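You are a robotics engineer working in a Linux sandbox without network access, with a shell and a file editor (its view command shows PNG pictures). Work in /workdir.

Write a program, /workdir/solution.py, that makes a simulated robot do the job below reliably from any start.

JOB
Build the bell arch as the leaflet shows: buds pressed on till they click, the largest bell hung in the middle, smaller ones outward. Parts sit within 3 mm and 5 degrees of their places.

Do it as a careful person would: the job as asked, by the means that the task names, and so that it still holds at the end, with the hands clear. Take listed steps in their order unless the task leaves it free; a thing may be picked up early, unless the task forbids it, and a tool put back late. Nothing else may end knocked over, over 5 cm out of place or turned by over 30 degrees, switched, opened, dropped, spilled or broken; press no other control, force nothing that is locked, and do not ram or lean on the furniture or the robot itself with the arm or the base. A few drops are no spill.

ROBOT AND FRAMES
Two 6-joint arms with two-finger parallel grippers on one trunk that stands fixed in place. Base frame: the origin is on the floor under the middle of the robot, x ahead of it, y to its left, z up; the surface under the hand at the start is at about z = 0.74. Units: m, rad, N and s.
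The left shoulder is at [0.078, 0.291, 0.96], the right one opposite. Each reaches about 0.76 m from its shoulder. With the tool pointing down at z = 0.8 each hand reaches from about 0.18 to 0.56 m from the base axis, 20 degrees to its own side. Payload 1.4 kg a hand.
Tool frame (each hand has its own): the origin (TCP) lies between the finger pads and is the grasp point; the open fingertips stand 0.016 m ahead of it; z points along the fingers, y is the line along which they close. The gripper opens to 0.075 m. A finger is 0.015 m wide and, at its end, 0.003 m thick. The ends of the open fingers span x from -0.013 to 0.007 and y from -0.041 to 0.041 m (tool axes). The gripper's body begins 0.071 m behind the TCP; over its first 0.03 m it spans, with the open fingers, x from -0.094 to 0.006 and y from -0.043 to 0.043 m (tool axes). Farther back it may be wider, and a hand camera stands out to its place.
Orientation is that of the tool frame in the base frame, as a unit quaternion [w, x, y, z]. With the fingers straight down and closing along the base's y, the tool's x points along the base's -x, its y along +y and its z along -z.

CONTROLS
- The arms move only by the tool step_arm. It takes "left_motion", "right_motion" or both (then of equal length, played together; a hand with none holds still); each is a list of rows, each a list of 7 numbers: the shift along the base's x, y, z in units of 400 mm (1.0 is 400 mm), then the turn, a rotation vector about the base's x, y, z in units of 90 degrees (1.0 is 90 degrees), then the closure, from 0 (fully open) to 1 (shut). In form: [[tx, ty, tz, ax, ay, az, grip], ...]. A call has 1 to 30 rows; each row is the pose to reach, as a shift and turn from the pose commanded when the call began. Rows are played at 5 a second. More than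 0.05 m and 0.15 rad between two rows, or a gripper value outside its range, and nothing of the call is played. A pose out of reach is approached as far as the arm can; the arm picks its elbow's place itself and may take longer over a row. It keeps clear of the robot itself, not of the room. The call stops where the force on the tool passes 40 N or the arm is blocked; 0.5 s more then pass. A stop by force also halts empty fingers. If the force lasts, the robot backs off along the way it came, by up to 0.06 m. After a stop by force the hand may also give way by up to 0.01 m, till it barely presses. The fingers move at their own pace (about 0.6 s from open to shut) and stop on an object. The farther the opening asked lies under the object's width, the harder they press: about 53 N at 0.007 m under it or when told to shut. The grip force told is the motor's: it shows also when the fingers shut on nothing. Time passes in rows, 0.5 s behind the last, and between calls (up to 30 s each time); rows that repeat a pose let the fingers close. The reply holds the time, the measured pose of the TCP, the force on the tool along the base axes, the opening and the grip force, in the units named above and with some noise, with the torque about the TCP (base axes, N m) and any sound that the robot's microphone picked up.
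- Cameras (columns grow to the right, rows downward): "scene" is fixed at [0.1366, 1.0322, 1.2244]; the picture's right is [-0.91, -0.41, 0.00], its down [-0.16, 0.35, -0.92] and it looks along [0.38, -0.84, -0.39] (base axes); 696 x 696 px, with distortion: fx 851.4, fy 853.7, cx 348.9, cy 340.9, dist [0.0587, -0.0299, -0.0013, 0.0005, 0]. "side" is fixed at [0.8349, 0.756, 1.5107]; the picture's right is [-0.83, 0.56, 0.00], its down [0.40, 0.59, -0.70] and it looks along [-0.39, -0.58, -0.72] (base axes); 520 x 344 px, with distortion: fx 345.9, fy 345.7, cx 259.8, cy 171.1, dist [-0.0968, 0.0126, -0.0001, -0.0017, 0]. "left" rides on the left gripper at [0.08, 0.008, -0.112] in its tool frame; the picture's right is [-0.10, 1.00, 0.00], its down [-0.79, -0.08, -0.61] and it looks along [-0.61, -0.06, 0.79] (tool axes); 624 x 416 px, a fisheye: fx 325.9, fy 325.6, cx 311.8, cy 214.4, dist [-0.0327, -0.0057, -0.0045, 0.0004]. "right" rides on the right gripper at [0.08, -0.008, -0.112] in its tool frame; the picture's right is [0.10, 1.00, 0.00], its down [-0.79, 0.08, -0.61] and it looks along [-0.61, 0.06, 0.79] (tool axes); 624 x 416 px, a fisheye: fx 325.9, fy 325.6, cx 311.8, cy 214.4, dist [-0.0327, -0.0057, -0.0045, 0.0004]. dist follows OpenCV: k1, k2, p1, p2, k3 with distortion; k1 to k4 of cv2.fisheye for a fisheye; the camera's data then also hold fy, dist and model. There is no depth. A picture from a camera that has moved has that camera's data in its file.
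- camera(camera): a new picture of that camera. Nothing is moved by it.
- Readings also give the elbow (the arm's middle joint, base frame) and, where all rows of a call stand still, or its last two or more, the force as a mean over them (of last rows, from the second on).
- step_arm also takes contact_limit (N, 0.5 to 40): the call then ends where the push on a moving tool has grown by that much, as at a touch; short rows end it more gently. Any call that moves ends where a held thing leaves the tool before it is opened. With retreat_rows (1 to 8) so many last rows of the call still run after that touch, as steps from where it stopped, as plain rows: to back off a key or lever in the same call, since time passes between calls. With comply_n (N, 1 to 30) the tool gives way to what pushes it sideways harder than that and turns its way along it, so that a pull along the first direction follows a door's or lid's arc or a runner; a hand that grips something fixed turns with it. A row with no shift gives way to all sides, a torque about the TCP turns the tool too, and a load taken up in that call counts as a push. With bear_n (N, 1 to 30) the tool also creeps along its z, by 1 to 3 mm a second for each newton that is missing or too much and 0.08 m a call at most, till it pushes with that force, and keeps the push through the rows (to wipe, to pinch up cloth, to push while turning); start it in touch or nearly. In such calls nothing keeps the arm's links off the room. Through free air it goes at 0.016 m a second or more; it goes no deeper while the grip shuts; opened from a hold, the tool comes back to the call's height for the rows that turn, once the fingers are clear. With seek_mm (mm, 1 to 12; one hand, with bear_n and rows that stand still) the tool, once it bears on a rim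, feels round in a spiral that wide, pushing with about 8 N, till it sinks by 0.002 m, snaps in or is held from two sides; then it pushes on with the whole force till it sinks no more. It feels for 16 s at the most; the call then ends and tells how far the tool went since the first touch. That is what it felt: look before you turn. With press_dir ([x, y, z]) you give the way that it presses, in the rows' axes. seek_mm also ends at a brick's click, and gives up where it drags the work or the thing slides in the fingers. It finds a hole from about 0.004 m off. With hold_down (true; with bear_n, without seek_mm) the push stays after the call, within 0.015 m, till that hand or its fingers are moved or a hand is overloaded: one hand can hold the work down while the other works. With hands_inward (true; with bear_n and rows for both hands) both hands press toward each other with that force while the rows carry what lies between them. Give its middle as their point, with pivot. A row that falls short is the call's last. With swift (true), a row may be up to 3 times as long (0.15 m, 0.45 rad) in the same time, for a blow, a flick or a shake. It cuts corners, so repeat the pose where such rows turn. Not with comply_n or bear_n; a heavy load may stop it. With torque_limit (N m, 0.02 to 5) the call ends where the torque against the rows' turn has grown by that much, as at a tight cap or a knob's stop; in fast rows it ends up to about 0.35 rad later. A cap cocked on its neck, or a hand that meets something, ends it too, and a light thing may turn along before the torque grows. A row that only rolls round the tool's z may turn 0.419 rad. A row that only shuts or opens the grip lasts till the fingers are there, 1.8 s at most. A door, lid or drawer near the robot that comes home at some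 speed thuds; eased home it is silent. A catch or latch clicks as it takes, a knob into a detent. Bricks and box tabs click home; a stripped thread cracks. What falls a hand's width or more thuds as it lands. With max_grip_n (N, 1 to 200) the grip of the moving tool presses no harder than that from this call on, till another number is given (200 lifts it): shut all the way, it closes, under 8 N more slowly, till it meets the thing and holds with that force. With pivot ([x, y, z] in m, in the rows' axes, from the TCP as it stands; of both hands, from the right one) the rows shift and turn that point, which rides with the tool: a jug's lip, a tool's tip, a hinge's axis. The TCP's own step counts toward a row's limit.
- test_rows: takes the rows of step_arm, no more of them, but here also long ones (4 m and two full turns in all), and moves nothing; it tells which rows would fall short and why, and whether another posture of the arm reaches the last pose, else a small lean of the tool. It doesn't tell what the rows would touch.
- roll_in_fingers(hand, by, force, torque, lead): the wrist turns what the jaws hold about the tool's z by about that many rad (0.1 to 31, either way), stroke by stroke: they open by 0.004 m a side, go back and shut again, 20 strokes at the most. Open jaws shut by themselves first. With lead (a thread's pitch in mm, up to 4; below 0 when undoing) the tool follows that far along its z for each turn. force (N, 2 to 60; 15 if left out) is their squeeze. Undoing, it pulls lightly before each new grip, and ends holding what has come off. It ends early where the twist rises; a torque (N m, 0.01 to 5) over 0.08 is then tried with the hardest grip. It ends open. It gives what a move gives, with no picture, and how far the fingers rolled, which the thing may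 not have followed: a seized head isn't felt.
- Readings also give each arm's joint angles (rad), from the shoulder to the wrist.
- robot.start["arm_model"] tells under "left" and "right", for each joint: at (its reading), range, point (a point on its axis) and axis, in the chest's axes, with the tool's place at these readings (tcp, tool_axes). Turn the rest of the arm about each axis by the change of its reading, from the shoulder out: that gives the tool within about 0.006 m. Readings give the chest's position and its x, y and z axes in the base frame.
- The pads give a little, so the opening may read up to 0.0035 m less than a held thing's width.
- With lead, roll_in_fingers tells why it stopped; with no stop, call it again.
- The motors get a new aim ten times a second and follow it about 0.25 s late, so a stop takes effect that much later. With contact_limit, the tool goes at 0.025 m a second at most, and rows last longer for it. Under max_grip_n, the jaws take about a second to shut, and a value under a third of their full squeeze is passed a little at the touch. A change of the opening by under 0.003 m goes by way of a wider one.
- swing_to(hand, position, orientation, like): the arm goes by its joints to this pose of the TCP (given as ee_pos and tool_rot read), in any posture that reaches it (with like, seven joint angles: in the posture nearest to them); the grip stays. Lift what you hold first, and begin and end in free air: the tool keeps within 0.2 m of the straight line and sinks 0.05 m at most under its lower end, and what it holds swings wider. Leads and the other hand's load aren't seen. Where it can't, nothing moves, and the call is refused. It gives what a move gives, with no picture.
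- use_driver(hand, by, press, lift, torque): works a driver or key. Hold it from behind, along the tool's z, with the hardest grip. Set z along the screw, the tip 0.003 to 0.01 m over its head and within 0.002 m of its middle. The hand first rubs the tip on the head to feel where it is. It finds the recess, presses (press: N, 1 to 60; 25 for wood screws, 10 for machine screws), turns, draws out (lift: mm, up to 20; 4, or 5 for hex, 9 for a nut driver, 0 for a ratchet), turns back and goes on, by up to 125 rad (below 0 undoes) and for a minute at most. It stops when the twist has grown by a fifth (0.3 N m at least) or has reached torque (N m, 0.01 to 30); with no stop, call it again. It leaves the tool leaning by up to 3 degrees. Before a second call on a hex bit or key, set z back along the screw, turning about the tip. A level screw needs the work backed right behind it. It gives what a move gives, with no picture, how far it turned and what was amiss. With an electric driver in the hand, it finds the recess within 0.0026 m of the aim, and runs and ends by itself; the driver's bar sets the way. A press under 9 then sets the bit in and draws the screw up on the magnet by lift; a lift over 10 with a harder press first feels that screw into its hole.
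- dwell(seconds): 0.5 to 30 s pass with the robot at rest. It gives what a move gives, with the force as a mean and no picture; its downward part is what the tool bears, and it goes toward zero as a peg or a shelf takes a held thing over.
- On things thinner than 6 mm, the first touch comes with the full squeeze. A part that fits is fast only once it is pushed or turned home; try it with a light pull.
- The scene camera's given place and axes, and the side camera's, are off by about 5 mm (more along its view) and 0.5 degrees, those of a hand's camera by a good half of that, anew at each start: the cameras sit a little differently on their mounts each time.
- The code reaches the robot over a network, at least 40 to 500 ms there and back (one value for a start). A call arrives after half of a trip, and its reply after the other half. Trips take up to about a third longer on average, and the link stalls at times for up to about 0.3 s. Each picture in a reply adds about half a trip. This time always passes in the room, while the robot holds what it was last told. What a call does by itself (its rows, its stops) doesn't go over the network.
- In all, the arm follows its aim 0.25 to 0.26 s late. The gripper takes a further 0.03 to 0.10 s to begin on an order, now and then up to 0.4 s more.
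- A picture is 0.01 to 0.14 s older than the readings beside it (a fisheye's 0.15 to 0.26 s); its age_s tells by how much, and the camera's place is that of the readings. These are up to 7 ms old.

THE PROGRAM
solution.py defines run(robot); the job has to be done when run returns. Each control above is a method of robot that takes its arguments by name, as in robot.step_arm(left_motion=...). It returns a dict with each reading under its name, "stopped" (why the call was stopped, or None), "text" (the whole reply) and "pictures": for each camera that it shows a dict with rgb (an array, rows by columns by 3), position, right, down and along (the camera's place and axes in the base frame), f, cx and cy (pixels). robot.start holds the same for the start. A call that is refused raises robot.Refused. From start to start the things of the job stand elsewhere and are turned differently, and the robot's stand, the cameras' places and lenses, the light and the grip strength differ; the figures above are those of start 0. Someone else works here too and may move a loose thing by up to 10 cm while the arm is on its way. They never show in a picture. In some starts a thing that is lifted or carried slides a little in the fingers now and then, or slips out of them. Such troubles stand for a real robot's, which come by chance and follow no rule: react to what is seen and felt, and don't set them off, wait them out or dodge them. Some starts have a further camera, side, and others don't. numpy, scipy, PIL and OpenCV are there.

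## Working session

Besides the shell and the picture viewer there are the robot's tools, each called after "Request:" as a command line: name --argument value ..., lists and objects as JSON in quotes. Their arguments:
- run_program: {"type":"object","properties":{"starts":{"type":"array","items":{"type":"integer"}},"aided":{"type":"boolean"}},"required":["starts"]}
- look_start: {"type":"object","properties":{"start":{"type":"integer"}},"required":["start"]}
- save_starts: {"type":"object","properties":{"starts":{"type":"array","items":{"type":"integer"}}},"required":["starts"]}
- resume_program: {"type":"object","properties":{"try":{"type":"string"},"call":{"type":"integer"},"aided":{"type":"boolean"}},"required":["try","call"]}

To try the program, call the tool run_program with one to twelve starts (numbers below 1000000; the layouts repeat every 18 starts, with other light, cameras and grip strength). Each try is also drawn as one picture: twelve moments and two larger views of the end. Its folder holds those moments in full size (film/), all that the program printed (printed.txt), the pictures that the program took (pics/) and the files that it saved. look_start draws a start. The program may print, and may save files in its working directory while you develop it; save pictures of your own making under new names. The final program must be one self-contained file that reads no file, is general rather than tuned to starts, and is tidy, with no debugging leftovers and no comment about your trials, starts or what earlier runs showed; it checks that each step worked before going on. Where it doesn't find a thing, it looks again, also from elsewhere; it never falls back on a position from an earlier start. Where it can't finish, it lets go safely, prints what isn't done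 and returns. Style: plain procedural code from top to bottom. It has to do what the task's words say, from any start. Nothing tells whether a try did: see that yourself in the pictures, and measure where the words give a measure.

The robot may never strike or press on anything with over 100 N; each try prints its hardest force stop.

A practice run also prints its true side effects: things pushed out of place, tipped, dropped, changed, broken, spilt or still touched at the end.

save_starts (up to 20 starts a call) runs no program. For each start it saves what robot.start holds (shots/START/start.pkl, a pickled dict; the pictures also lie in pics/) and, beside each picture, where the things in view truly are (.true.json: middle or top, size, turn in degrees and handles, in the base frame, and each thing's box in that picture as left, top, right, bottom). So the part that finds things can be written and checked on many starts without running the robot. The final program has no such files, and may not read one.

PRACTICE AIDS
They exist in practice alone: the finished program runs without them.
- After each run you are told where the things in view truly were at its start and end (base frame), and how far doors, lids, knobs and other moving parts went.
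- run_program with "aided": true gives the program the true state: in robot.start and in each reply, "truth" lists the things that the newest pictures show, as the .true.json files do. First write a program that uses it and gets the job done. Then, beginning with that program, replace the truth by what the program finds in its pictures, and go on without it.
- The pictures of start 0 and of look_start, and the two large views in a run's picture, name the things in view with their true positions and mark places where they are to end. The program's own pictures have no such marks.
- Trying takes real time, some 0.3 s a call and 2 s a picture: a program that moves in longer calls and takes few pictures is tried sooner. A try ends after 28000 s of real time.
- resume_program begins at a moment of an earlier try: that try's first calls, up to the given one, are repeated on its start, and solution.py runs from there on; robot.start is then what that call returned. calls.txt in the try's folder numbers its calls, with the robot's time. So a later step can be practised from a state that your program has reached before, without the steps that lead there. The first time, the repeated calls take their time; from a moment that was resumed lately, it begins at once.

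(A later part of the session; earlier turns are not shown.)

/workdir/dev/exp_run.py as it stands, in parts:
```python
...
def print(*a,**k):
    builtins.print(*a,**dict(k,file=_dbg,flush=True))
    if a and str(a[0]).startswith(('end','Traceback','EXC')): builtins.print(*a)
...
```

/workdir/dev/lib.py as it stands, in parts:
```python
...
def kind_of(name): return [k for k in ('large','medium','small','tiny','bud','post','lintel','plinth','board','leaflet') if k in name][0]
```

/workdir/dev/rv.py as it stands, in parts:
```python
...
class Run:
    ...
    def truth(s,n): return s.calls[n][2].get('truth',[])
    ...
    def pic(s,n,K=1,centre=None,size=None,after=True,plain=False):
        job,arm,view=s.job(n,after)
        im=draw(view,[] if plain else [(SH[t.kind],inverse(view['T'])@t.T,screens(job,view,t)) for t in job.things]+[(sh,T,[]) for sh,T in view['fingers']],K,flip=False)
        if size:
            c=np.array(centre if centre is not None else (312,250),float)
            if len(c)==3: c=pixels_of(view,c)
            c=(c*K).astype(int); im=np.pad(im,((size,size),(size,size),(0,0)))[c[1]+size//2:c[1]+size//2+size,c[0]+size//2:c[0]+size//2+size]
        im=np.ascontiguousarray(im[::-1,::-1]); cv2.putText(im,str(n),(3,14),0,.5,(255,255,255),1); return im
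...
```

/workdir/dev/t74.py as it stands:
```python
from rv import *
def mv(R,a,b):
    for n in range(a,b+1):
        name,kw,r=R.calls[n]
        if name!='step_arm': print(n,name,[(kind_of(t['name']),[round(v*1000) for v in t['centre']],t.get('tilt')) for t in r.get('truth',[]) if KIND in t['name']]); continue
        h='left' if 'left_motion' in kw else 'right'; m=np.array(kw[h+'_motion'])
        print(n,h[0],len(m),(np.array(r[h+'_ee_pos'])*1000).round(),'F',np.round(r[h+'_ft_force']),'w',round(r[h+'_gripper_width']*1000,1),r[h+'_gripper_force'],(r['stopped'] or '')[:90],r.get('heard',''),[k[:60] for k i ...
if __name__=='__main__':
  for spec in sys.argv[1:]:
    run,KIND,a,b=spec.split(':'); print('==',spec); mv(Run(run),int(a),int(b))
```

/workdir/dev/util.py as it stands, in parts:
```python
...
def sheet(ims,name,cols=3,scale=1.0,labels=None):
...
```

Request:
run_program --starts '[56,74,68,86,66,84,54,55,58,62,70,71]' --aided true

```text
start 56: the program ran to its end; ended at 1478 s after 689 calls; force stops 0; side effects: none; picture: runs/016_start56/film.png
truly, at the start (base frame, m): rosewood plinth middle [0.459, 0.2, 0.775], turned 101.0 degrees; turned post middle [0.526, 0.557, 0.847], turned 59.0 degrees; turned post middle [0.432, -0.178, 0.847], turned 116.0 degrees; lintel middle [0.29, 0.209, 0.799], turned -90.0 degrees; tiny brass bell middle [0.289, -0.066, 0.78], turned -146.0 degrees; small brass bell middle [0.286, 0.511, 0.783], turned 148.0 degrees; medium brass bell middle [0.492, -0.193, 0.786], turned 3.0 degrees; large brass bell middle [0.457, 0.701, 0.752], turned -4.0 degrees; medium brass bell middle [0.347, 0.562, 0.786], turned -80.0 degrees; small brass bell middle [0.274, -0.012, 0.783], turned 115.0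 degrees; tiny brass bell middle [0.355, -0.21, 0.78], turned -51.0 degrees; brass bud middle [0.426, 0.548, 0.778], turned 46.0 degrees; brass bud middle [0.568, -0.093, 0.75], turned 76.0 degrees; blue felt board middle [0.374, 0.21, 0.755], turned -90.0 degrees
truly, at the end (base frame, m): rosewood plinth middle [0.46, 0.2, 0.775], turned 101.0 degrees; turned post middle [0.409, 0.358, 0.862], turned 40.0 degrees; turned post middle [0.474, 0.034, 0.862], turned 138.0 degrees; lintel middle [0.461, 0.2, 0.95], turned 101.0 degrees; tiny brass bell middle [0.453, 0.33, 0.91], turned -79.0 degrees; small brass bell middle [0.461, 0.288, 0.907], turned 101.0 degrees; medium brass bell middle [0.486, 0.161, 0.905], turned -79.0 degrees; large brass bell middle [0.478, 0.204, 0.902], turned -79.0 degrees; medium brass bell middle [0.47, 0.246, 0.905], turned -79.0 degrees; small brass bell middle [0.495, 0.119, 0.907], turned -79.0 degrees; tiny brass bell middle [0.503, 0.077, 0.91], turned -79.0 degrees; brass bud middle [0.474, 0.034, 0.961], turned -60.0 degrees; brass bud middle [0.41, 0.358, 0.961], turned 7.0 degrees; blue felt board middle [0.374, 0.21, 0.755], turned -90.0 degrees
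end 689 1478.3 2350 left []

start 74: the program ran to its end; ended at 1960 s after 1022 calls; force stops 0; side effects: none; picture: runs/016_start74/film.png
truly, at the start (base frame, m): rosewood plinth middle [0.459, 0.2, 0.775], turned 101.0 degrees; turned post middle [0.526, 0.557, 0.847], turned 60.0 degrees; turned post middle [0.432, -0.178, 0.847], turned 116.0 degrees; lintel middle [0.29, 0.209, 0.799], turned -90.0 degrees; tiny brass bell middle [0.289, -0.066, 0.78], turned -146.0 degrees; small brass bell middle [0.286, 0.511, 0.783], turned 148.0 degrees; medium brass bell middle [0.492, -0.192, 0.786], turned 3.0 degrees; large brass bell middle [0.457, 0.701, 0.752], turned -4.0 degrees; medium brass bell middle [0.347, 0.562, 0.786], turned -80.0 degrees; small brass bell middle [0.274, -0.012, 0.783], turned 115.0 degrees; tiny brass bell middle [0.355, -0.21, 0.78], turned -50.0 degrees; brass bud middle [0.426, 0.548, 0.778], turned 46.0 degrees; brass bud middle [0.568, -0.093, 0.75], turned 76.0 degrees; blue felt board middle [0.374, 0.21, 0.755], turned -90.0 degrees
truly, at the end (base frame, m): rosewood plinth middle [0.46, 0.201, 0.775], turned 101.0 degrees; turned post middle [0.41, 0.358, 0.862], turned 38.0 degrees; turned post middle [0.474, 0.035, 0.862], turned 161.0 degrees; lintel middle [0.461, 0.2, 0.95], turned 101.0 degrees; tiny brass bell middle [0.454, 0.33, 0.91], turned -79.0 degrees; small brass bell middle [0.462, 0.288, 0.907], turned 102.0 degrees; medium brass bell middle [0.487, 0.162, 0.905], turned -79.0 degrees; large brass bell middle [0.478, 0.204, 0.902], turned -79.0 degrees; medium brass bell middle [0.47, 0.246, 0.905], turned -79.0 degrees; small brass bell middle [0.495, 0.119, 0.907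], turned -79.0 degrees; tiny brass bell middle [0.504, 0.077, 0.91], turned -79.0 degrees; brass bud middle [0.475, 0.035, 0.961], turned -63.0 degrees; brass bud middle [0.41, 0.358, 0.961], turned 11.0 degrees; blue felt board middle [0.374, 0.21, 0.755], turned -90.0 degrees
end 1022 1959.9 3138 left []

start 68: the program ran to its end; ended at 1353 s after 738 calls; force stops 0; side effects: none; picture: runs/016_start68/film.png
truly, at the start (base frame, m): rosewood plinth middle [0.589, 0.158, 0.775], turned 88.0 degrees; turned post middle [0.443, 0.311, 0.847], turned 93.0 degrees; turned post middle [0.472, -0.059, 0.847], turned 109.0 degrees; lintel middle [0.344, 0.145, 0.79], turned 91.0 degrees; tiny brass bell middle [0.366, -0.075, 0.78], turned -91.0 degrees; small brass bell middle [0.387, 0.511, 0.783], turned 26.0 degrees; medium brass bell middle [0.619, -0.232, 0.786], turned -42.0 degrees; large brass bell middle [0.461, 0.587, 0.789], turned -38.0 degrees; medium brass bell middle [0.384, 0.39, 0.786], turned -91.0 degrees; small brass bell middle [0.481, 0.046, 0.783], turned -94.0 degrees; tiny brass bell middle [0.522, -0.21, 0.78], turned -179.0 degrees; brass bud middle [0.607, 0.5, 0.778], turned -46.0 degrees; brass bud middle [0.466, -0.25, 0.778], turned 83.0 degrees; blue felt board middle [0.468, 0.174, 0.755], turned -91.0 degrees
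truly, at the end (base frame, m): rosewood plinth middle [0.472, 0.169, 0.775], turned 89.0 degrees; turned post middle [0.456, 0.334, 0.862], turned 104.0 degrees; turned post middle [0.452, 0.004, 0.862], turned 117.0 degrees; lintel middle [0.473, 0.169, 0.95], turned 89.0 degrees; tiny brass bell middle [0.492, 0.298, 0.91], turned -91.0 degrees; small brass bell middle [0.49, 0.083, 0.907], turned 89.0 degrees; medium brass bell middle [0.49, 0.126, 0.905], turned -91.0 degrees; large brass bell middle [0.491, 0.169, 0.902], turned -91.0 degrees; medium brass bell middle [0.491, 0.212, 0.905], turned -91.0 degrees; small brass bell middle [0.492, 0.255, 0.907], turned -91.0 degrees; tiny brass bell middle [0.49, 0.04, 0.91], turned -91.0 degrees; brass bud middle [0.456, 0.334, 0.961], turned 3.0 degrees; brass bud middle [0.452, 0.004, 0.961], turned 165.0 degrees
end 738 1352.5 2244 left []

start 86: the program ran to its end; ended at 1394 s after 698 calls; force stops 0; side effects: none; picture: runs/016_start86/film.png
truly, at the start (base frame, m): rosewood plinth middle [0.589, 0.158, 0.775], turned 88.0 degrees; turned post middle [0.443, 0.311, 0.847], turned 93.0 degrees; turned post middle [0.472, -0.059, 0.847], turned 109.0 degrees; lintel middle [0.344, 0.145, 0.79], turned 91.0 degrees; tiny brass bell middle [0.366, -0.075, 0.78], turned -91.0 degrees; small brass bell middle [0.387, 0.511, 0.783], turned 26.0 degrees; medium brass bell middle [0.619, -0.232, 0.786], turned -42.0 degrees; large brass bell middle [0.461, 0.587, 0.789], turned -38.0 degrees; medium brass bell middle [0.384, 0.39, 0.786], turned -91.0 degrees; small brass bell middle [0.481, 0.046, 0.783], turned -94.0 degrees; tiny brass bell middle [0.522, -0.21, 0.78],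 turned -179.0 degrees; brass bud middle [0.607, 0.5, 0.778], turned -46.0 degrees; brass bud middle [0.466, -0.25, 0.778], turned 83.0 degrees; blue felt board middle [0.468, 0.174, 0.755], turned -91.0 degrees
truly, at the end (base frame, m): rosewood plinth middle [0.472, 0.169, 0.775], turned 90.0 degrees; turned post middle [0.455, 0.334, 0.862], turned 104.0 degrees; turned post middle [0.453, 0.004, 0.862], turned 118.0 degrees; lintel middle [0.473, 0.169, 0.95], turned 90.0 degrees; tiny brass bell middle [0.492, 0.298, 0.91], turned -91.0 degrees; small brass bell middle [0.492, 0.255, 0.907], turned 90.0 degrees; medium brass bell middle [0.49, 0.126, 0.905], turned -90.0 degrees; large brass bell middle [0.491, 0.169, 0.902], turned -90.0 degrees; medium brass bell middle [0.491, 0.212, 0.905], turned -90.0 degrees; small brass bell middle [0.49, 0.083, 0.907], turned -90.0 degrees; tiny brass bell middle [0.49, 0.039, 0.91], turned -90.0 degrees; brass bud middle [0.455, 0.334, 0.961], turned 4.0 degrees; brass bud middle [0.453, 0.004, 0.961], turned 163.0 degrees
end 698 1393.7 2128 left []

start 66: the program ran to its end; ended at 1289 s after 827 calls; force stops 0; side effects: none; picture: runs/016_start66/film.png
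truly, at the start (base frame, m): rosewood plinth middle [0.533, 0.195, 0.775], turned -89.0 degrees; turned post middle [0.452, 0.169, 0.847], turned 98.0 degrees; turned post middle [0.66, -0.124, 0.83], turned -17.0 degrees; lintel middle [0.379, 0.193, 0.799], turned -89.0 degrees; tiny brass bell middle [0.321, 0.036, 0.78], turned -55.0 degrees; small brass bell middle [0.61, 0.439, 0.783], turned 106.0 degrees; medium brass bell middle [0.692, -0.018, 0.75], turned -84.0 degrees; large brass bell middle [0.422, 0.45, 0.789], turned -1.0 degrees; medium brass bell middle [0.373, 0.602, 0.786], turned 132.0 degrees; small brass bell middle [0.361, -0.066, 0.783], turned 16.0 degrees; tiny brass bell middle [0.489, -0.224, 0.78], turned 174.0 degrees; brass bud middle [0.471, 0.51, 0.778], turned 129.0 degrees; brass bud middle [0.527, -0.165, 0.778], turned -56.0 degrees; blue felt board middle [0.463, 0.194, 0.755], turned -89.0 degrees
truly, at the end (base frame, m): rosewood plinth middle [0.534, 0.196, 0.775], turned -89.0 degrees; turned post middle [0.549, 0.361, 0.862], turned 131.0 degrees; turned post middle [0.555, 0.031, 0.862], turned -41.0 degrees; lintel middle [0.533, 0.195, 0.95], turned -89.0 degrees; tiny brass bell middle [0.513, 0.324, 0.91], turned -89.0 degrees; small brass bell middle [0.517, 0.109, 0.907], turned 91.0 degrees; medium brass bell middle [0.516, 0.152, 0.905], turned 91.0 degrees; large brass bell middle [0.515, 0.195, 0.902], turned -89.0 degrees; medium brass bell middle [0.515, 0.238, 0.905], turned 91.0 degrees; small brass bell middle [0.514, 0.281, 0.907], turned 91.0 degrees; tiny brass bell middle [0.518, 0.066, 0.91], turned 91.0 degrees; brass bud middle [0.549, 0.361, 0.961], turned 162.0 degrees; brass bud middle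 [0.555, 0.031, 0.961], turned -176.0 degrees
end 827 1288.8 2336 left []

start 84: the program ran to its end; ended at 785 s after 469 calls; force stops 0; side effects: none; picture: runs/016_start84/film.png
truly, at the start (base frame, m): rosewood plinth middle [0.533, 0.195, 0.775], turned -89.0 degrees; turned post middle [0.452, 0.169, 0.847], turned 98.0 degrees; turned post middle [0.66, -0.124, 0.83], turned -17.0 degrees; lintel middle [0.379, 0.193, 0.799], turned -89.0 degrees; tiny brass bell middle [0.321, 0.036, 0.78], turned -55.0 degrees; small brass bell middle [0.61, 0.439, 0.783], turned 106.0 degrees; medium brass bell middle [0.692, -0.018, 0.75], turned -84.0 degrees; large brass bell middle [0.422, 0.45, 0.789], turned -1.0 degrees; medium brass bell middle [0.373, 0.602, 0.786], turned 132.0 degrees; small brass bell middle [0.361, -0.066, 0.783], turned 16.0 degrees; tiny brass bell middle [0.489, -0.224, 0.78], turned 174.0 degrees; brass bud middle [0.471, 0.51, 0.778], turned 129.0 degrees; brass bud middle [0.527, -0.165, 0.778], turned -56.0 degrees; blue felt board middle [0.463, 0.194, 0.755], turned -89.0 degrees
truly, at the end (base frame, m): rosewood plinth middle [0.534, 0.196, 0.775], turned -89.0 degrees; turned post middle [0.549, 0.361, 0.862], turned 130.0 degrees; turned post middle [0.555, 0.031, 0.862], turned -46.0 degrees; lintel middle [0.533, 0.196, 0.95], turned -89.0 degrees; tiny brass bell middle [0.513, 0.325, 0.91], turned -89.0 degrees; small brass bell middle [0.517, 0.11, 0.907], turned 91.0 degrees; medium brass bell middle [0.516, 0.153, 0.905], turned -89.0 degrees; large brass bell middle [0.515, 0.196, 0.902], turned -89.0 degrees; medium brass bell middle [0.514, 0.238, 0.905], turned 91.0 degrees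; small brass bell middle [0.514, 0.282, 0.907], turned 91.0 degrees; tiny brass bell middle [0.517, 0.067, 0.91], turned 91.0 degrees; brass bud middle [0.549, 0.361, 0.961], turned 162.0 degrees; brass bud middle [0.555, 0.031, 0.961], turned -56.0 degrees
end 469 784.6 1457 left []

start 54: the program ran to its end; ended at 880 s after 466 calls; force stops 0; side effects: none; picture: runs/016_start54/film.png
truly, at the start (base frame, m): rosewood plinth middle [0.481, 0.198, 0.775], turned -90.0 degrees; turned post middle [0.561, 0.587, 0.847], turned -155.0 degrees; turned post middle [0.398, -0.205, 0.847], turned -97.0 degrees; lintel middle [0.326, 0.198, 0.799], turned -90.0 degrees; tiny brass bell middle [0.311, -0.052, 0.78], turned -90.0 degrees; small brass bell middle [0.632, 0.5, 0.748], turned -94.0 degrees; medium brass bell middle [0.627, -0.156, 0.75], turned 82.0 degrees; large brass bell middle [0.445, 0.565, 0.789], turned -78.0 degrees; medium brass bell middle [0.418, 0.445, 0.786], turned -21.0 degrees; small brass bell middle [0.363, -0.058, 0.783], turned 144.0 degrees; tiny brass bell middle [0.343, -0.231, 0.78], turned 163.0 degrees; brass bud middle [0.554, 0.436, 0.778], turned 67.0 degrees; brass bud middle [0.282, -0.159, 0.778], turned -107.0 degrees; blue felt board middle [0.411, 0.198, 0.755], turned -90.0 degrees; bell arch leaflet middle [0.75, 0.303, 0.873], turned -95.0 degrees
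truly, at the end (base frame, m): rosewood plinth middle [0.481, 0.198, 0.775], turned -90.0 degrees; turned post middle [0.499, 0.363, 0.862], turned 157.0 degrees; turned post middle [0.499, 0.033, 0.862], turned -97.0 degrees; lintel middle [0.48, 0.198, 0.95], turned -90.0 degrees; tiny brass bell middle [0.463, 0.069, 0.91], turned -90.0 degrees; small brass bell middle [0.463, 0.112, 0.907], turned -90.0 degrees; medium brass bell middle [0.463, 0.155, 0.905], turned 90.0 degrees; large brass bell middle [0.462, 0.198, 0.902], turned -90.0 degrees; medium brass bell middle [0.462, 0.241, 0.905], turned -90.0 degrees; small brass bell middle [0.462, 0.284, 0.907], turned -90.0 degrees; tiny brass bell middle [0.462, 0.327, 0.91], turned -90.0 degrees; brass bud middle [0.499, 0.363, 0.961], turned 155.0 degrees; brass bud middle [0.499, 0.033, 0.961], turned -113.0 degrees; blue felt board middle [0.411, 0.198, 0.755], turned -90.0 degrees
end 466 879.6 1436 left []

start 55: the program ran to its end; ended at 951 s after 487 calls; force stops 0; side effects: none; picture: runs/016_start55/film.png
truly, at the start (base frame, m): rosewood plinth middle [0.446, 0.08, 0.775], turned -87.0 degrees; turned post middle [0.429, 0.489, 0.847], turned -4.0 degrees; turned post middle [0.525, -0.202, 0.847], turned 152.0 degrees; lintel middle [0.292, 0.039, 0.79], turned 93.0 degrees; tiny brass bell middle [0.301, -0.189, 0.78], turned 151.0 degrees; small brass bell middle [0.346, 0.446, 0.783], turned -150.0 degrees; medium brass bell middle [0.417, -0.296, 0.786], turned 168.0 degrees; large brass bell middle [0.577, 0.35, 0.752], turned 75.0 degrees; medium brass bell middle [0.264, 0.414, 0.786], turned -102.0 degrees; small brass bell middle [0.592, -0.063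, 0.748], turned -98.0 degrees; tiny brass bell middle [0.362, -0.299, 0.78], turned 160.0 degrees; brass bud middle [0.234, 0.307, 0.778], turned 88.0 degrees; brass bud middle [0.282, -0.324, 0.778], turned 61.0 degrees; blue felt board middle [0.376, 0.076, 0.755], turned -87.0 degrees
truly, at the end (base frame, m): rosewood plinth middle [0.446, 0.08, 0.775], turned -87.0 degrees; turned post middle [0.455, 0.246, 0.862], turned -39.0 degrees; turned post middle [0.473, -0.084, 0.862], turned 167.0 degrees; lintel middle [0.445, 0.08, 0.95], turned -87.0 degrees; tiny brass bell middle [0.434, -0.05, 0.91], turned 93.0 degrees; small brass bell middle [0.423, 0.165, 0.907], turned -87.0 degrees; medium brass bell middle [0.43, 0.036, 0.905], turned 93.0 degrees; large brass bell middle [0.428, 0.079, 0.902], turned 93.0 degrees; medium brass bell middle [0.425, 0.121, 0.905], turned -87.0 degrees; small brass bell middle [0.432, -0.007, 0.907], turned -87.0 degrees; tiny brass bell middle [0.421, 0.207, 0.91], turned -87.0 degrees; brass bud middle [0.455, 0.246, 0.961], turned -60.0 degrees; brass bud middle [0.473, -0.084, 0.961], turned -155.0 degrees
end 487 950.5 1568 left []

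start 58: the program ran to its end; ended at 460 s after 286 calls; force stops 0; side effects: bell is still touched; picture: runs/016_start58/film.png
truly, at the start (base frame, m): rosewood plinth middle [0.453, 0.21, 0.775], turned -91.0 degrees; turned post middle [0.429, 0.545, 0.847], turned 162.0 degrees; turned post middle [0.49, -0.182, 0.847], turned 98.0 degrees; lintel middle [0.298, 0.241, 0.79], turned 94.0 degrees; tiny brass bell middle [0.279, -0.037, 0.78], turned -91.0 degrees; small brass bell middle [0.523, 0.533, 0.783], turned -98.0 degrees; medium brass bell middle [0.423, -0.172, 0.786], turned 30.0 degrees; large brass bell middle [0.456, 0.609, 0.789], turned 111.0 degrees; medium brass bell middle [0.385, 0.607, 0.786], turned 63.0 degrees; small brass bell middle [0.322, -0.004, 0.783], turned -179.0 degrees; tiny brass bell middle [0.399, -0.108, 0.78], turned -40.0 degrees; brass bud middle [0.381, 0.373, 0.778], turned -79.0 degrees; brass bud middle [0.318, -0.182, 0.778], turned 101.0 degrees; blue felt board middle [0.383, 0.211, 0.755], turned -91.0 degrees; bell arch leaflet middle [0.731, 0.244, 0.873], turned -76.0 degrees
truly, at the end (base frame, m): rosewood plinth middle [0.453, 0.21, 0.775], turned -91.0 degrees; turned post middle [0.474, 0.374, 0.862], turned 141.0 degrees; turned post middle [0.468, 0.044, 0.862], turned 117.0 degrees; lintel middle [0.452, 0.21, 0.95], turned -91.0 degrees; tiny brass bell middle [0.279, -0.037, 0.78], turned -91.0 degrees; small brass bell middle [0.523, 0.533, 0.783], turned -98.0 degrees; medium brass bell middle [0.423, -0.172, 0.786], turned 30.0 degrees; large brass bell middle [0.168, 0.419, 0.77], turned 138.0 degrees; medium brass bell middle [0.385, 0.607, 0.786],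 turned 63.0 degrees; small brass bell middle [0.322, -0.004, 0.783], turned -179.0 degrees; tiny brass bell middle [0.399, -0.108, 0.78], turned -40.0 degrees; brass bud middle [0.474, 0.374, 0.961], turned 11.0 degrees; brass bud middle [0.468, 0.044, 0.961], turned 79.0 degrees; blue felt board middle [0.383, 0.211, 0.755], turned -91.0 degrees
end 286 460.4 805 left ['large', 'medium', 'small', 'tiny']

start 62: the program ran to its end; ended at 946 s after 435 calls; force stops 0; side effects: none; picture: runs/016_start62/film.png
truly, at the start (base frame, m): rosewood plinth middle [0.389, 0.246, 0.775], turned -88.0 degrees; turned post middle [0.541, 0.192, 0.755], turned 33.0 degrees; turned post middle [0.232, -0.01, 0.847], turned 88.0 degrees; lintel middle [0.235, 0.241, 0.799], turned -88.0 degrees; tiny brass bell middle [0.233, -0.108, 0.78], turned 14.0 degrees; small brass bell middle [0.266, 0.657, 0.783], turned -23.0 degrees; medium brass bell middle [0.442, -0.072, 0.786], turned 179.0 degrees; large brass bell middle [0.193, 0.619, 0.789], turned 103.0 degrees; medium brass bell middle [0.283, 0.59, 0.786], turned 164.0 degrees; small brass bell middle [0.306, -0.007, 0.783], turned -88.0 degrees; tiny brass bell middle [0.27, -0.15, 0.78], turned 23.0 degrees; brass bud middle [0.374, 0.525, 0.778], turned -126.0 degrees; brass bud middle [0.324, -0.155, 0.778], turned -120.0 degrees; blue felt board middle [0.319, 0.244, 0.755], turned -88.0 degrees
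truly, at the end (base frame, m): rosewood plinth middle [0.39, 0.246, 0.775], turned -88.0 degrees; turned post middle [0.403, 0.41, 0.862], turned -128.0 degrees; turned post middle [0.412, 0.081, 0.862], turned 120.0 degrees; lintel middle [0.371, 0.206, 0.825], turned -112.0 degrees; tiny brass bell middle [0.233, -0.108, 0.78], turned 14.0 degrees; small brass bell middle [0.266, 0.657, 0.783], turned -23.0 degrees; medium brass bell middle [0.442, -0.072, 0.786], turned 179.0 degrees; large brass bell middle [0.193, 0.619, 0.789], turned 103.0 degrees; medium brass bell middle [0.283, 0.59, 0.786], turned 164.0 degrees; small brass bell middle [0.306, -0.007, 0.783], turned -88.0 degrees; tiny brass bell middle [0.27, -0.15, 0.78], turned 23.0 degrees; brass bud middle [0.374, 0.525, 0.778], turned -126.0 degrees; brass bud middle [0.324, -0.155, 0.778], turned -120.0 degrees; blue felt board middle [0.319, 0.244, 0.755], turned -88.0 degrees
end 435 945.7 1397 left ['lintel', 'bud', 'large', 'medium', 'small', 'tiny']

start 70: the program ran to its end; ended at 1070 s after 643 calls; force stops 3, the hardest at 40 N; side effects: none; picture: runs/016_start70/film.png
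truly, at the start (base frame, m): rosewood plinth middle [0.394, 0.248, 0.775], turned -90.0 degrees; turned post middle [0.377, 0.781, 0.754], turned -7.0 degrees; turned post middle [0.302, 0.144, 0.847], turned -78.0 degrees; lintel middle [0.24, 0.248, 0.799], turned -90.0 degrees; tiny brass bell middle [0.227, 0.022, 0.78], turned 91.0 degrees; small brass bell middle [0.242, 0.622, 0.783], turned 30.0 degrees; medium brass bell middle [0.269, -0.133, 0.786], turned 33.0 degrees; large brass bell middle [0.36, 0.568, 0.789], turned 145.0 degrees; medium brass bell middle [0.194, 0.559, 0.786], turned -82.0 degrees; small brass bell middle [0.323, 0.014, 0.783], turned -178.0 degrees; tiny brass bell middle [0.373, -0.11, 0.78], turned 84.0 degrees; brass bud middle [0.508, 0.432, 0.751], turned -89.0 degrees; brass bud middle [0.36, -0.035, 0.778], turned -101.0 degrees; blue felt board middle [0.324, 0.248, 0.755], turned -90.0 degrees; bell arch leaflet middle [0.621, 0.448, 0.873], turned -90.0 degrees
truly, at the end (base frame, m): rosewood plinth middle [0.394, 0.248, 0.775], turned -90.0 degrees; turned post middle [0.413, 0.084, 0.862], turned -22.0 degrees; turned post middle [0.413, 0.413, 0.862], turned -25.0 degrees; lintel middle [0.393, 0.249, 0.95], turned -90.0 degrees; tiny brass bell middle [0.376, 0.12, 0.91], turned 90.0 degrees; small brass bell middle [0.376, 0.163, 0.907], turned -90.0 degrees; medium brass bell middle [0.376, 0.206, 0.905], turned 90.0 degrees; large brass bell middle [0.376, 0.249, 0.902], turned 90.0 degrees; medium brass bell middle [0.376, 0.291, 0.905], turned -90.0 degrees; small brass bell middle [0.376, 0.335, 0.907], turned -90.0 degrees; tiny brass bell middle [0.376, 0.377, 0.91], turned 90.0 degrees; brass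 bud middle [0.413, 0.413, 0.961], turned 96.0 degrees; brass bud middle [0.413, 0.084, 0.961], turned -37.0 degrees; blue felt board middle [0.324, 0.248, 0.755], turned -90.0 degrees; bell arch leaflet middle [0.621, 0.448, 0.873], turned -90.0 degrees
end 643 1070.0 1817 left []

start 71: the program ran to its end; ended at 649 s after 249 calls; force stops 0; side effects: none; picture: runs/016_start71/film.png
truly, at the start (base frame, m): rosewood plinth middle [0.376, 0.201, 0.775], turned -89.0 degrees; turned post middle [0.445, 0.592, 0.847], turned 163.0 degrees; turned post middle [0.519, 0.092, 0.83], turned 34.0 degrees; lintel middle [0.221, 0.199, 0.799], turned -89.0 degrees; tiny brass bell middle [0.193, -0.018, 0.78], turned 54.0 degrees; small brass bell middle [0.244, 0.453, 0.783], turned 79.0 degrees; medium brass bell middle [0.53, -0.178, 0.75], turned -98.0 degrees; large brass bell middle [0.376, 0.693, 0.752], turned 6.0 degrees; medium brass bell middle [0.415, 0.536, 0.786], turned 145.0 degrees; small brass bell middle [0.289, -0.05, 0.783], turned -89.0 degrees; tiny brass bell middle [0.37, -0.155, 0.78], turned -46.0 degrees; brass bud middle [0.335, 0.529, 0.778], turned 33.0 degrees; brass bud middle [0.251, -0.207, 0.778], turned 61.0 degrees; blue felt board middle [0.306, 0.201, 0.755], turned -89.0 degrees; bell arch leaflet middle [0.638, 0.372, 0.873], turned -95.0 degrees
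truly, at the end (base frame, m): rosewood plinth middle [0.376, 0.201, 0.775], turned -89.0 degrees; turned post middle [0.392, 0.366, 0.862], turned 134.0 degrees; turned post middle [0.396, 0.037, 0.862], turned 15.0 degrees; lintel middle [0.405, 0.189, 0.823], turned -112.0 degrees; tiny brass bell middle [0.193, -0.018, 0.78], turned 54.0 degrees; small brass bell middle [0.244, 0.453, 0.783], turned 79.0 degrees; medium brass bell middle [0.53, -0.178, 0.75], turned -98.0 degrees; large brass bell middle [0.376, 0.693, 0.752], turned 6.0 degrees; medium brass bell middle [0.415, 0.536, 0.786], turned 145.0 degrees; small brass bell middle [0.289, -0.05, 0.783], turned -89.0 degrees; tiny brass bell middle [0.37, -0.155, 0.78], turned -46.0 degrees; brass bud middle [0.335, 0.529, 0.778], turned 33.0 degrees; brass bud middle [0.251, -0.207, 0.778], turned 61.0 degrees; blue felt board middle [0.306, 0.201, 0.755], turned -89.0 degrees
end 249 648.5 907 left ['lintel', 'bud', 'large', 'medium', 'small', 'tiny']
```

```bash
cd /workdir; tail -n +8 runs/016_start58/dbg.txt | tail -22; echo; grep -v "take\|home\|down\|check" runs/016_start62/dbg.txt | cut -c1-130 | tail -32; echo;  grep -v "take\|home\|down\|check" runs/016_start71/dbg.txt | cut -c1-130| tail -30
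```

```text
  press [-2.9  3.9 -0.7] [ 7.8 -2.9  4.9] []
  press [-1.5  2.3  1.8] [ 3.4 -1.3  7. ] ['snap']
  check bud 0.56 67 [ 0.5 -1.  -1.2] [ 0.  0. -0.]
#223 t327 r629 bud goal 1 left base 30 p0.0 m0.2 from [382. 374. 772.]
  take [ 0.4 -0.1 -0. ] 20.5 0.7
  lower 0 0 True [1.6 0.5 9.9] [-6.8 -1.1 -2. ] []
  press [-6.  -0.4  1.6] [ 4.2 -1.7  5.4] ['snap']
  check bud 0.6 85 [0.5 0.  0.2] [-0.1 -0.3 -0. ]
#248 t366 r688 large goal 0 left ring 30 p0.0 m0.2 from [457. 611. 774.]
  take [-3.1 -1.3 -2.4] 21.4 0.65
  failed 0.0 ['thud']
  LOSE #266-271 large [350. 229. 900.] [165. 420. 758.]
no move large
  LOSE #274-279 large [165. 420. 758.] [167. 418. 759.]
no move large
  LOSE #279-285 large [167. 418. 759.] [166. 420. 758.]
Not done: 1 of 1 large
Not done: 2 of 2 medium
Not done: 2 of 2 small
Not done: 2 of 2 tiny
Not done: the arch was not seen to stand upright
end 286 460.4 805 left ['large', 'medium', 'small', 'tiny']

  lower -1 0 True [0.1 0.5 5.8] [-3.3 -0.6  0.2] []
  lower 1 0 True [-0.9 -1.5  5. ] [-4.1 -1.  -0.1] []
  lower 0 0 False [2.2 1.  3.7] [-4.5 -1.1  1.6] []
  lower 0 1 False [1.9 0.8 3.6] [-3.7 -1.   7.4] []
  lower 0 -1 False [3.2 1.1 3.3] [-4.7 -1.7  6. ] []
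  lower -2 0 False [0.4 0.3 3.3] [-3.3 -0.2  8.7] []
  lower 2 0 True [2.7 1.  6.3] [-0.6 -0.8  1. ] []
#192 t377 r673 lintel rest left crest 0 p0.0 m0.5 from [254. 242. 784.]
#210 t412 r721 lintel rest left crest 0 p0.0 m0.5 from [388. 247. 813.]
#228 t442 r767 lintel rest left crest 0 p0.0 m0.5 from [387. 248. 810.]
#245 t468 r806 lintel rest left crest 0 p0.0 m0.6 from [387. 197. 811.]
#263 t495 r847 lintel rest left crest 0 p0.0 m0.6 from [387. 199. 812.]
#281 t522 r890 lintel rest left crest 0 p0.0 m0.7 from [387. 197. 811.]
#299 t550 r934 lintel rest left crest 0 p0.0 m0.7 from [386. 197. 812.]
  failed 0.0 []
  LOSE #312-353 lintel [388. 197. 849.] [ 146. -130.  768.]
no move lintel
  LOSE #353-359 lintel [ 146. -130.  768.] [337. 296. 781.]
#359 t716 r1140 lintel rest left crest 0 p0.0 m0.6 from [337. 296. 781.]
#361 t723 r1147 lintel rest left crest 0 p0.0 m0.6 from [345. 290. 783.]
#370 t737 r1165 lintel rest left crest 0 p0.0 m0.6 from [345. 290. 783.]
  LOSE #376-390 lintel [344. 291. 785.] [157.  -7. 777.]
no move lintel
  LOSE #390-434 lintel [157.  -7. 777.] [ 140. -144.  779.]
Not done: 1 of 1 lintel
Not done: 2 of 2 bud
Not done: 1 of 1 large
Not done: 2 of 2 medium
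Not done: 2 of 2 small
Not done: 2 of 2 tiny
Not done: the arch was not seen to stand upright
end 435 945.7 1397 left ['lintel', 'bud', 'large', 'medium', 'small', 'tiny']

found [('lea', 0), ('pli', 76), ('lin', 74), ('pos', 56), ('pos', 59), ('bud', 55), ('med', 57), ('tin', 59), ('bud', 61), ('sma',
#28 t51 r201 post goal -1 left pin 20 p0.0 m0.1 from [519.  90. 820.]
  lower 0 0 True [-0.1 -0.3  6. ] [-2.   1.7  1. ] []
#56 t117 r291 post goal 1 left pin 20 p0.0 m0.2 from [446. 594. 840.]
  lower 0 0 True [2.4 0.8 8.2] [-1.4  0.1 -0.7] []
#83 t161 r360 lintel rest left crest 0 p0.0 m0.5 from [240. 200. 784.]
  failed 0.0 []
  LOSE #98-103 lintel [245. 197. 785.] [245. 196. 785.]
#103 t199 r406 lintel rest left crest 0 p0.0 m0.5 from [245. 196. 785.]
#121 t239 r450 lintel goal 0 left hooks 28 p0.0 m0.3 from [373. 203. 811.]
  failed 0.0 []
  LOSE #135-164 lintel [376. 202. 847.] [504. 698. 771.]
#166 t375 r608 lintel goal 0 left hooks 50 p0.0 m0.8 from [504. 698. 771.]
  LOSE #170-174 lintel [504. 698. 771.] [491.  34. 777.]
no move lintel
  LOSE #174-225 lintel [491.  34. 777.] [ 145. -220.  782.]
no move lintel
  LOSE #225-248 lintel [ 145. -220.  782.] [ 144. -419.  780.]
Not done: 1 of 1 lintel
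Not done: 2 of 2 bud
Not done: 1 of 1 large
Not done: 2 of 2 medium
Not done: 2 of 2 small
Not done: 2 of 2 tiny
Not done: the arch was not seen to stand upright
end 249 648.5 907 left ['lintel', 'bud', 'large', 'medium', 'small', 'tiny']
```

```bash
cd /workdir/dev && python t74.py 016_start58:large:260:268 016_start71:lintel:94:99 016_start71:lintel:128:137 016_start62:lintel:305:314 | cut -c1-190; head -32 ../runs/016_start62/dbg.txt | tail -26 | cut -c1-120
```

```text
== 016_start58:large:260:268
260 camera [('large', [454, 608, 820], 1)]
261 l 30 [332. 383. 998.] F [ 1. -0.  2.] w 21.4 17.2   
262 l 16 [362. 222. 938.] F [-0.  0. -2.] w 0.0 45.1 stopped in row 9 (left hand): the held thing left the tool; the commanded pose is now the  thud 
263 l 2 [361. 225. 938.] F [ 0.  0. -3.] w 0.0 44.7   
264 l 2 [361. 225. 938.] F [-0.  0. -2.] w 0.0 45.6   
265 l 2 [361. 224. 939.] F [ 1.  0. -2.] w 30.1 0.1   
266 l 5 [347. 228. 990.] F [ 0.  1. -4.] w 30.1 0.0   
267 l 6 [316. 229. 920.] F [ 5. -0.  1.] w 74.9 0.0   
268 camera [('large', [167, 419, 770], 2)]
== 016_start71:lintel:94:99
94 l 28 [247. 194. 851.] F [ 1. -1.  1.] w 0.0 46.4 stopped in row 1 (left hand): the held thing left the tool; the commanded pose is now the   
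95 l 2 [247. 194. 851.] F [ 1. -1.  0.] w 0.0 45.9   
96 l 2 [247. 194. 851.] F [-0.  0.  0.] w 0.0 45.9   
97 l 2 [247. 194. 851.] F [ 1. -2.  0.] w 30.0 0.1   
98 l 5 [247. 195. 896.] F [-1. -0. -2.] w 30.0 0.0   
99 l 11 [243. 185. 912.] F [-3.  1. -1.] w 75.0 0.0   
== 016_start71:lintel:128:137
128 l 3 [328. 194. 813.] F [0. 0. 4.] w 64.8 0.2   
129 l 2 [329. 195. 813.] F [1. 2. 2.] w 46.5 59.5   
130 l 2 [329. 194. 813.] F [1. 2. 3.] w 46.7 59.9   
131 l 6 [333. 194. 850.] F [ 0. -1.  0.] w 0.0 46.1 stopped in row 6 (left hand): the held thing left the tool; the commanded pose is now the   
132 camera [('lintel', [405, 191, 823], 90)]
133 l 2 [333. 194. 850.] F [-0.  0. -0.] w 0.0 45.8   
134 l 2 [333. 193. 850.] F [0. 0. 0.] w 30.0 0.1   
135 l 5 [312. 200. 892.] F [ 0.  1. -3.] w 30.0 0.1   
136 l 8 [327. 204. 889.] F [-4.  1. -0.] w 74.2 0.0   
137 camera [('lintel', [405, 191, 823], 90)]
== 016_start62:lintel:305:314
305 l 3 [392. 194. 845.] F [-0. -0.  2.] w 25.7 0.1   
306 l 2 [392. 194. 845.] F [-1. -0.  5.] w 7.7 56.8   
307 l 2 [392. 194. 845.] F [-0. -1.  4.] w 7.7 57.0   
308 l 6 [394. 194. 881.] F [ 0.  0. -2.] w 0.0 43.8   
309 camera [('lintel', [371, 206, 825], 0)]
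310 l 2 [394. 194. 881.] F [ 0.  0. -0.] w 0.0 43.7 stopped in row 1 (left hand): the held thing left the tool; the commanded pose is now the   
311 l 2 [394. 194. 881.] F [-1. -1. -1.] w 30.0 0.0   
312 l 5 [395. 198. 929.] F [ 1. -0. -2.] w 30.0 0.0   
313 l 14 [389. 190. 914.] F [-5.  2. -2.] w 74.9 0.0   
314 camera [('lintel', [371, 206, 825], 0)]
  down -2.1
  check post 0.53 195 [-0.3  0.1 -0.7] [-0.9  1.2 -0. ]
#53 t120 r309 post rest left belly 114 p0.0 m1.3 from [537. 201. 754.]
  take [-1.2  0.5 -0.4] 25.2 0.39
#73 t171 r381 post rest right pin 50 p0.0 m0.7 from [416. -83. 778.]
  take [ 0.5 -0.3 -0.5] 8.9 0.75
#95 t221 r450 post goal 1 left pin 10 p0.0 m0.1 from [329.  36. 841.]
  take [-0.3  0.9  0.6] 8.6 0.58
  lower 0 0 True [1.7 0.6 4.7] [-3.3 -1.6 -1.2] []
  home 14.1 [  1.2   0.6 -14.1] [4.3 0.7 6.8]
  lower -1 0 True [0.1 0.5 5.8] [-3.3 -0.6  0.2] []
  home 13.8 [ -0.3  -0.4 -13.8] [2.5 2.3 7.6]
  lower 1 0 True [-0.9 -1.5  5. ] [-4.1 -1.  -0.1] []
  home 14.2 [ -1.9  -1.4 -14.2] [4.9 1.  6.7]
  lower 0 0 False [2.2 1.  3.7] [-4.5 -1.1  1.6] []
  lower 0 1 False [1.9 0.8 3.6] [-3.7 -1.   7.4] []
  lower 0 -1 False [3.2 1.1 3.3] [-4.7 -1.7  6. ] []
  lower -2 0 False [0.4 0.3 3.3] [-3.3 -0.2  8.7] []
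  lower 2 0 True [2.7 1.  6.3] [-0.6 -0.8  1. ] []
  home -1.4 [1.4 1.4 1.4] [5.  2.9 1.4]
  home -2.6 [ 2.3 -0.9  2.6] [ 2.3 -0.2  7.7]
  down -0.9
  check post 0.5 189 [ 0.2 -0.4 -0.8] [1.4 1.8 0. ]
#192 t377 r673 lintel rest left crest 0 p0.0 m0.5 from [254. 242. 784.]
  take [-0.5 -1.1  0.3] 7.7 0.67
#210 t412 r721 lintel rest left crest 0 p0.0 m0.5 from [388. 247. 813.]
```

```bash
cd /workdir/dev && python - <<'EOF'
from rv import *
A,B,C=Run('016_start58'),Run('016_start71'),Run('016_start62')
def near(R,n): return min(k for k in R.views if k>=n)
sheet([A.pic(near(A,270)),A.pic(near(A,278)),B.pic(near(B,133)),B.pic(near(B,138)),C.pic(near(C,125)),C.pic(near(C,315))],'a',3,1)
EOF
```

```text
(no output)
```

View /workdir/tmp/a.png

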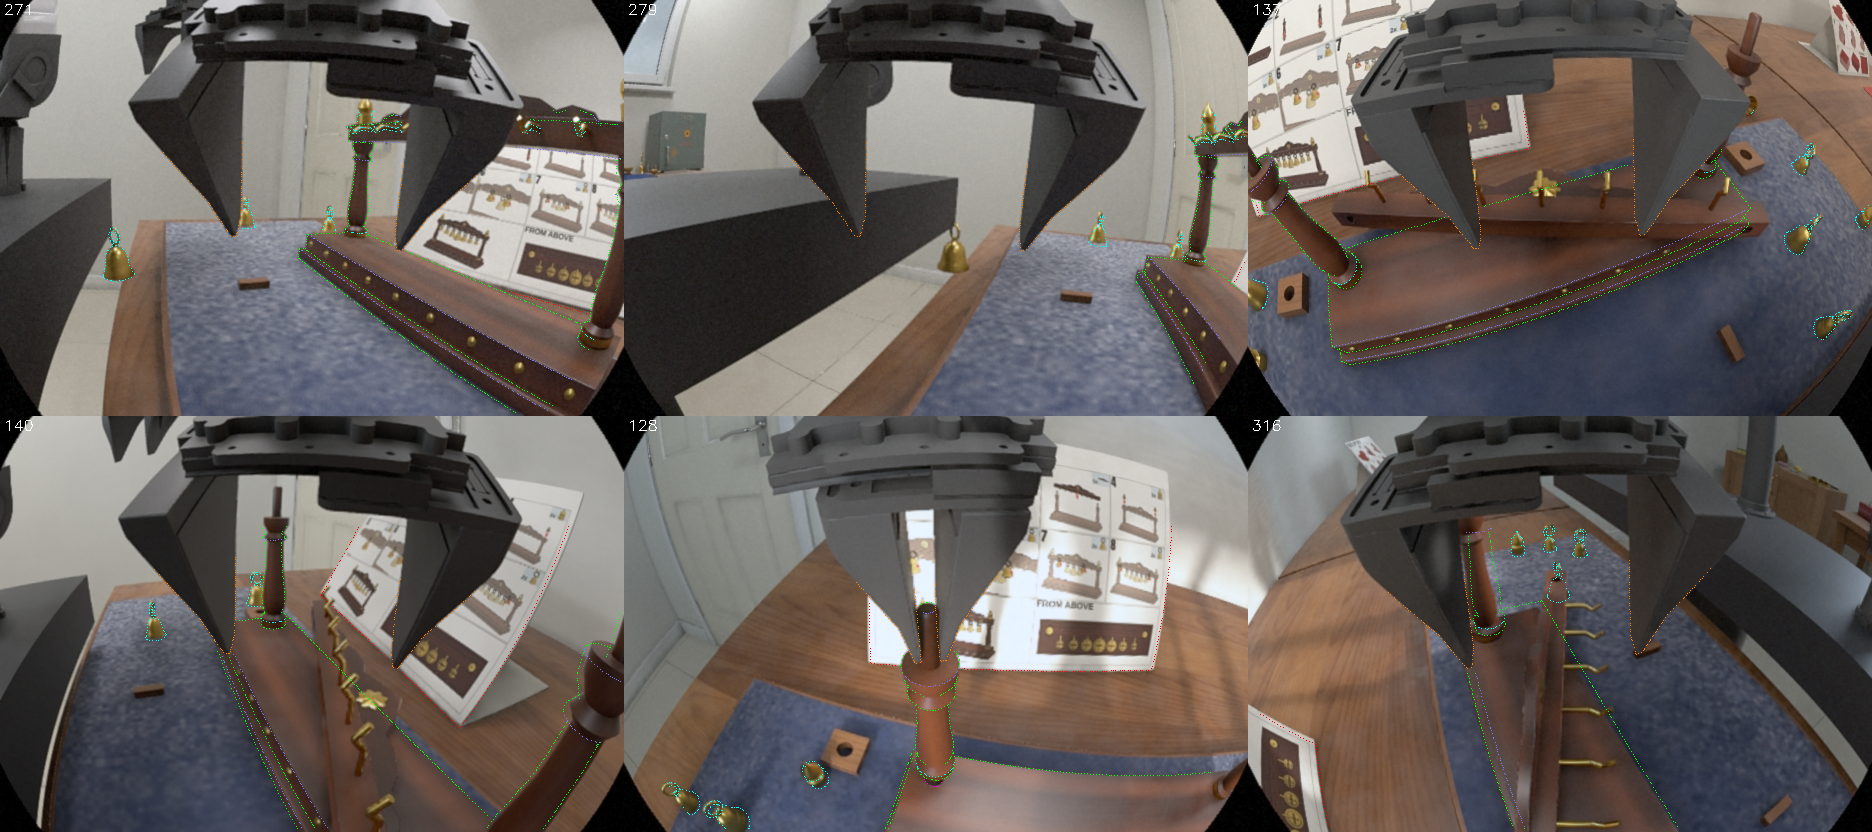

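```bash
cd /workdir/dev && cat > t99.py <<'EOF'
from rv import *
import glob
for run in sorted(os.path.basename(p) for p in glob.glob('../runs/'+sys.argv[1]+'_start*')):
    R=Run(run); out=[]
    for n,c in R.calls.items():
        if c[0]=='step_arm' and c[2]['stopped'] and 'left the tool' in c[2]['stopped']:
            h='left' if 'left_motion' in c[1] else 'right'; v=[k for k in R.views if k<n][-1]; held=R.views[v]['state']['arms'][h].held
            if held is None: v=[k for k in R.views if k>n][0]; held=R.views[v]['state']['arms'][h].held
            kind=held.kind if held else '?'; p=np.array(c[2][h+'_ee_pos'])
            after=[t for k in R.views if n<k<n+60 for t in R.truth(k) if kind_of(t['name'])==kind]
            before={tuple(np.round(t['centre'],2)) for k in R.views if k<n for t in R.truth(k) if kind_of(t['name'])==kind}
            new=[t for t in after if tuple(np.round(t['centre'],2)) not in before][:1] or after[:1]
            out.append(f"#{n} {kind} rows{len(c[1][h+'_motion'])}/{c[2]['stopped'].split()[3]} at {(p*1000).round().astype(int)} -> {[(np.round(np.array(t['centre'])*1000).astype(int).tolist(),t.get('tilt')) for t in new]}")
    if out: print(run,*out,sep='\n    ')
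EOF
python t99.py '01[0256]'; for s in 56 74 66 70; do echo == $s; grep -c . ../runs/016_start$s/dbg.txt; grep "LOSE\|failed\|no move" ../runs/016_start$s/dbg.txt | cut -c1-100; done
```

```text
010_start2
    #318 large rows30/10 at [ 505  533 1019] -> [([443, 522, 789], 0)]
    #587 tiny rows30/25 at [318   2 959] -> [([370, 13, 765], 104)]
010_start7
    #83 large rows2/2 at [480 380 843] -> [([477, 381, 820], 1)]
012_start18
    #219 large rows14/11 at [392 176 935] -> [([369, 245, 789], 0)]
012_start20
    #407 medium rows30/11 at [ 452 -135  872] -> [([474, -154, 786], 0)]
    #493 small rows30/30 at [ 498  369 1017] -> [([492, 406, 766], 106)]
012_start22
    #194 bud rows25/9 at [398 -88 921] -> [([332, -125, 768], 93)]
012_start32
    #702 tiny rows23/5 at [ 488  374 1075] -> [([530, 420, 765], 104)]
    #754 tiny rows30/24 at [403 445 836] -> [([416, 448, 765], 104)]
    #799 tiny rows6/6 at [380 451 799] -> [([391, 459, 765], 104)]
== 56
141
  failed 0.0209 []
  LOSE #577-592 tiny [ 627.  127. 1147.] [561. 255. 750.]
== 74
182
  failed 0.0252 []
  failed 0.0086 []
  failed 0.0252 []
  LOSE #788-792 medium [346. 563. 772.] [373. 499. 772.]
== 66
178
  failed 0.0 []
  LOSE #353-358 bud [ 533. -168.  816.] [ 510. -131.  771.]
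  failed 0.0202 []
  LOSE #528-533 bud [ 503. -131.  768.] [ 515. -128.  769.]
== 70
129
  failed 0.0078 []
  failed 0.0078 []
  failed 0.0078 []
  failed 0.0078 []
  failed 0.0078 []
  failed 0.0078 []Traceback (most recent call last):
  File "/workdir/dev/t99.py", line 11, in <module>
    before={tuple(np.round(t['centre'],2)) for k in R.views if k<n for t in R.truth(k) if kind_of(t['name'])==kind}
                                                                                          ~~~~~~~^^^^^^^^^^^
  File "/workdir/dev/lib.py", line 18, in kind_of
    def kind_of(name): return [k for k in ('large','medium','small','tiny','bud','post','lintel','plinth','board','leaflet') if k in name][0]
                              ~~~~~~~~~~~~~~~~~~~~~~~~~~~~~~~~~~~~~~~~~~~~~~~~~~~~~~~~~~~~~~~~~~~~~~~~~~~~~~~~~~~~~~~~~~~~~~~~~~~~~~~~~~~~^^^
IndexError: list index out of range
```

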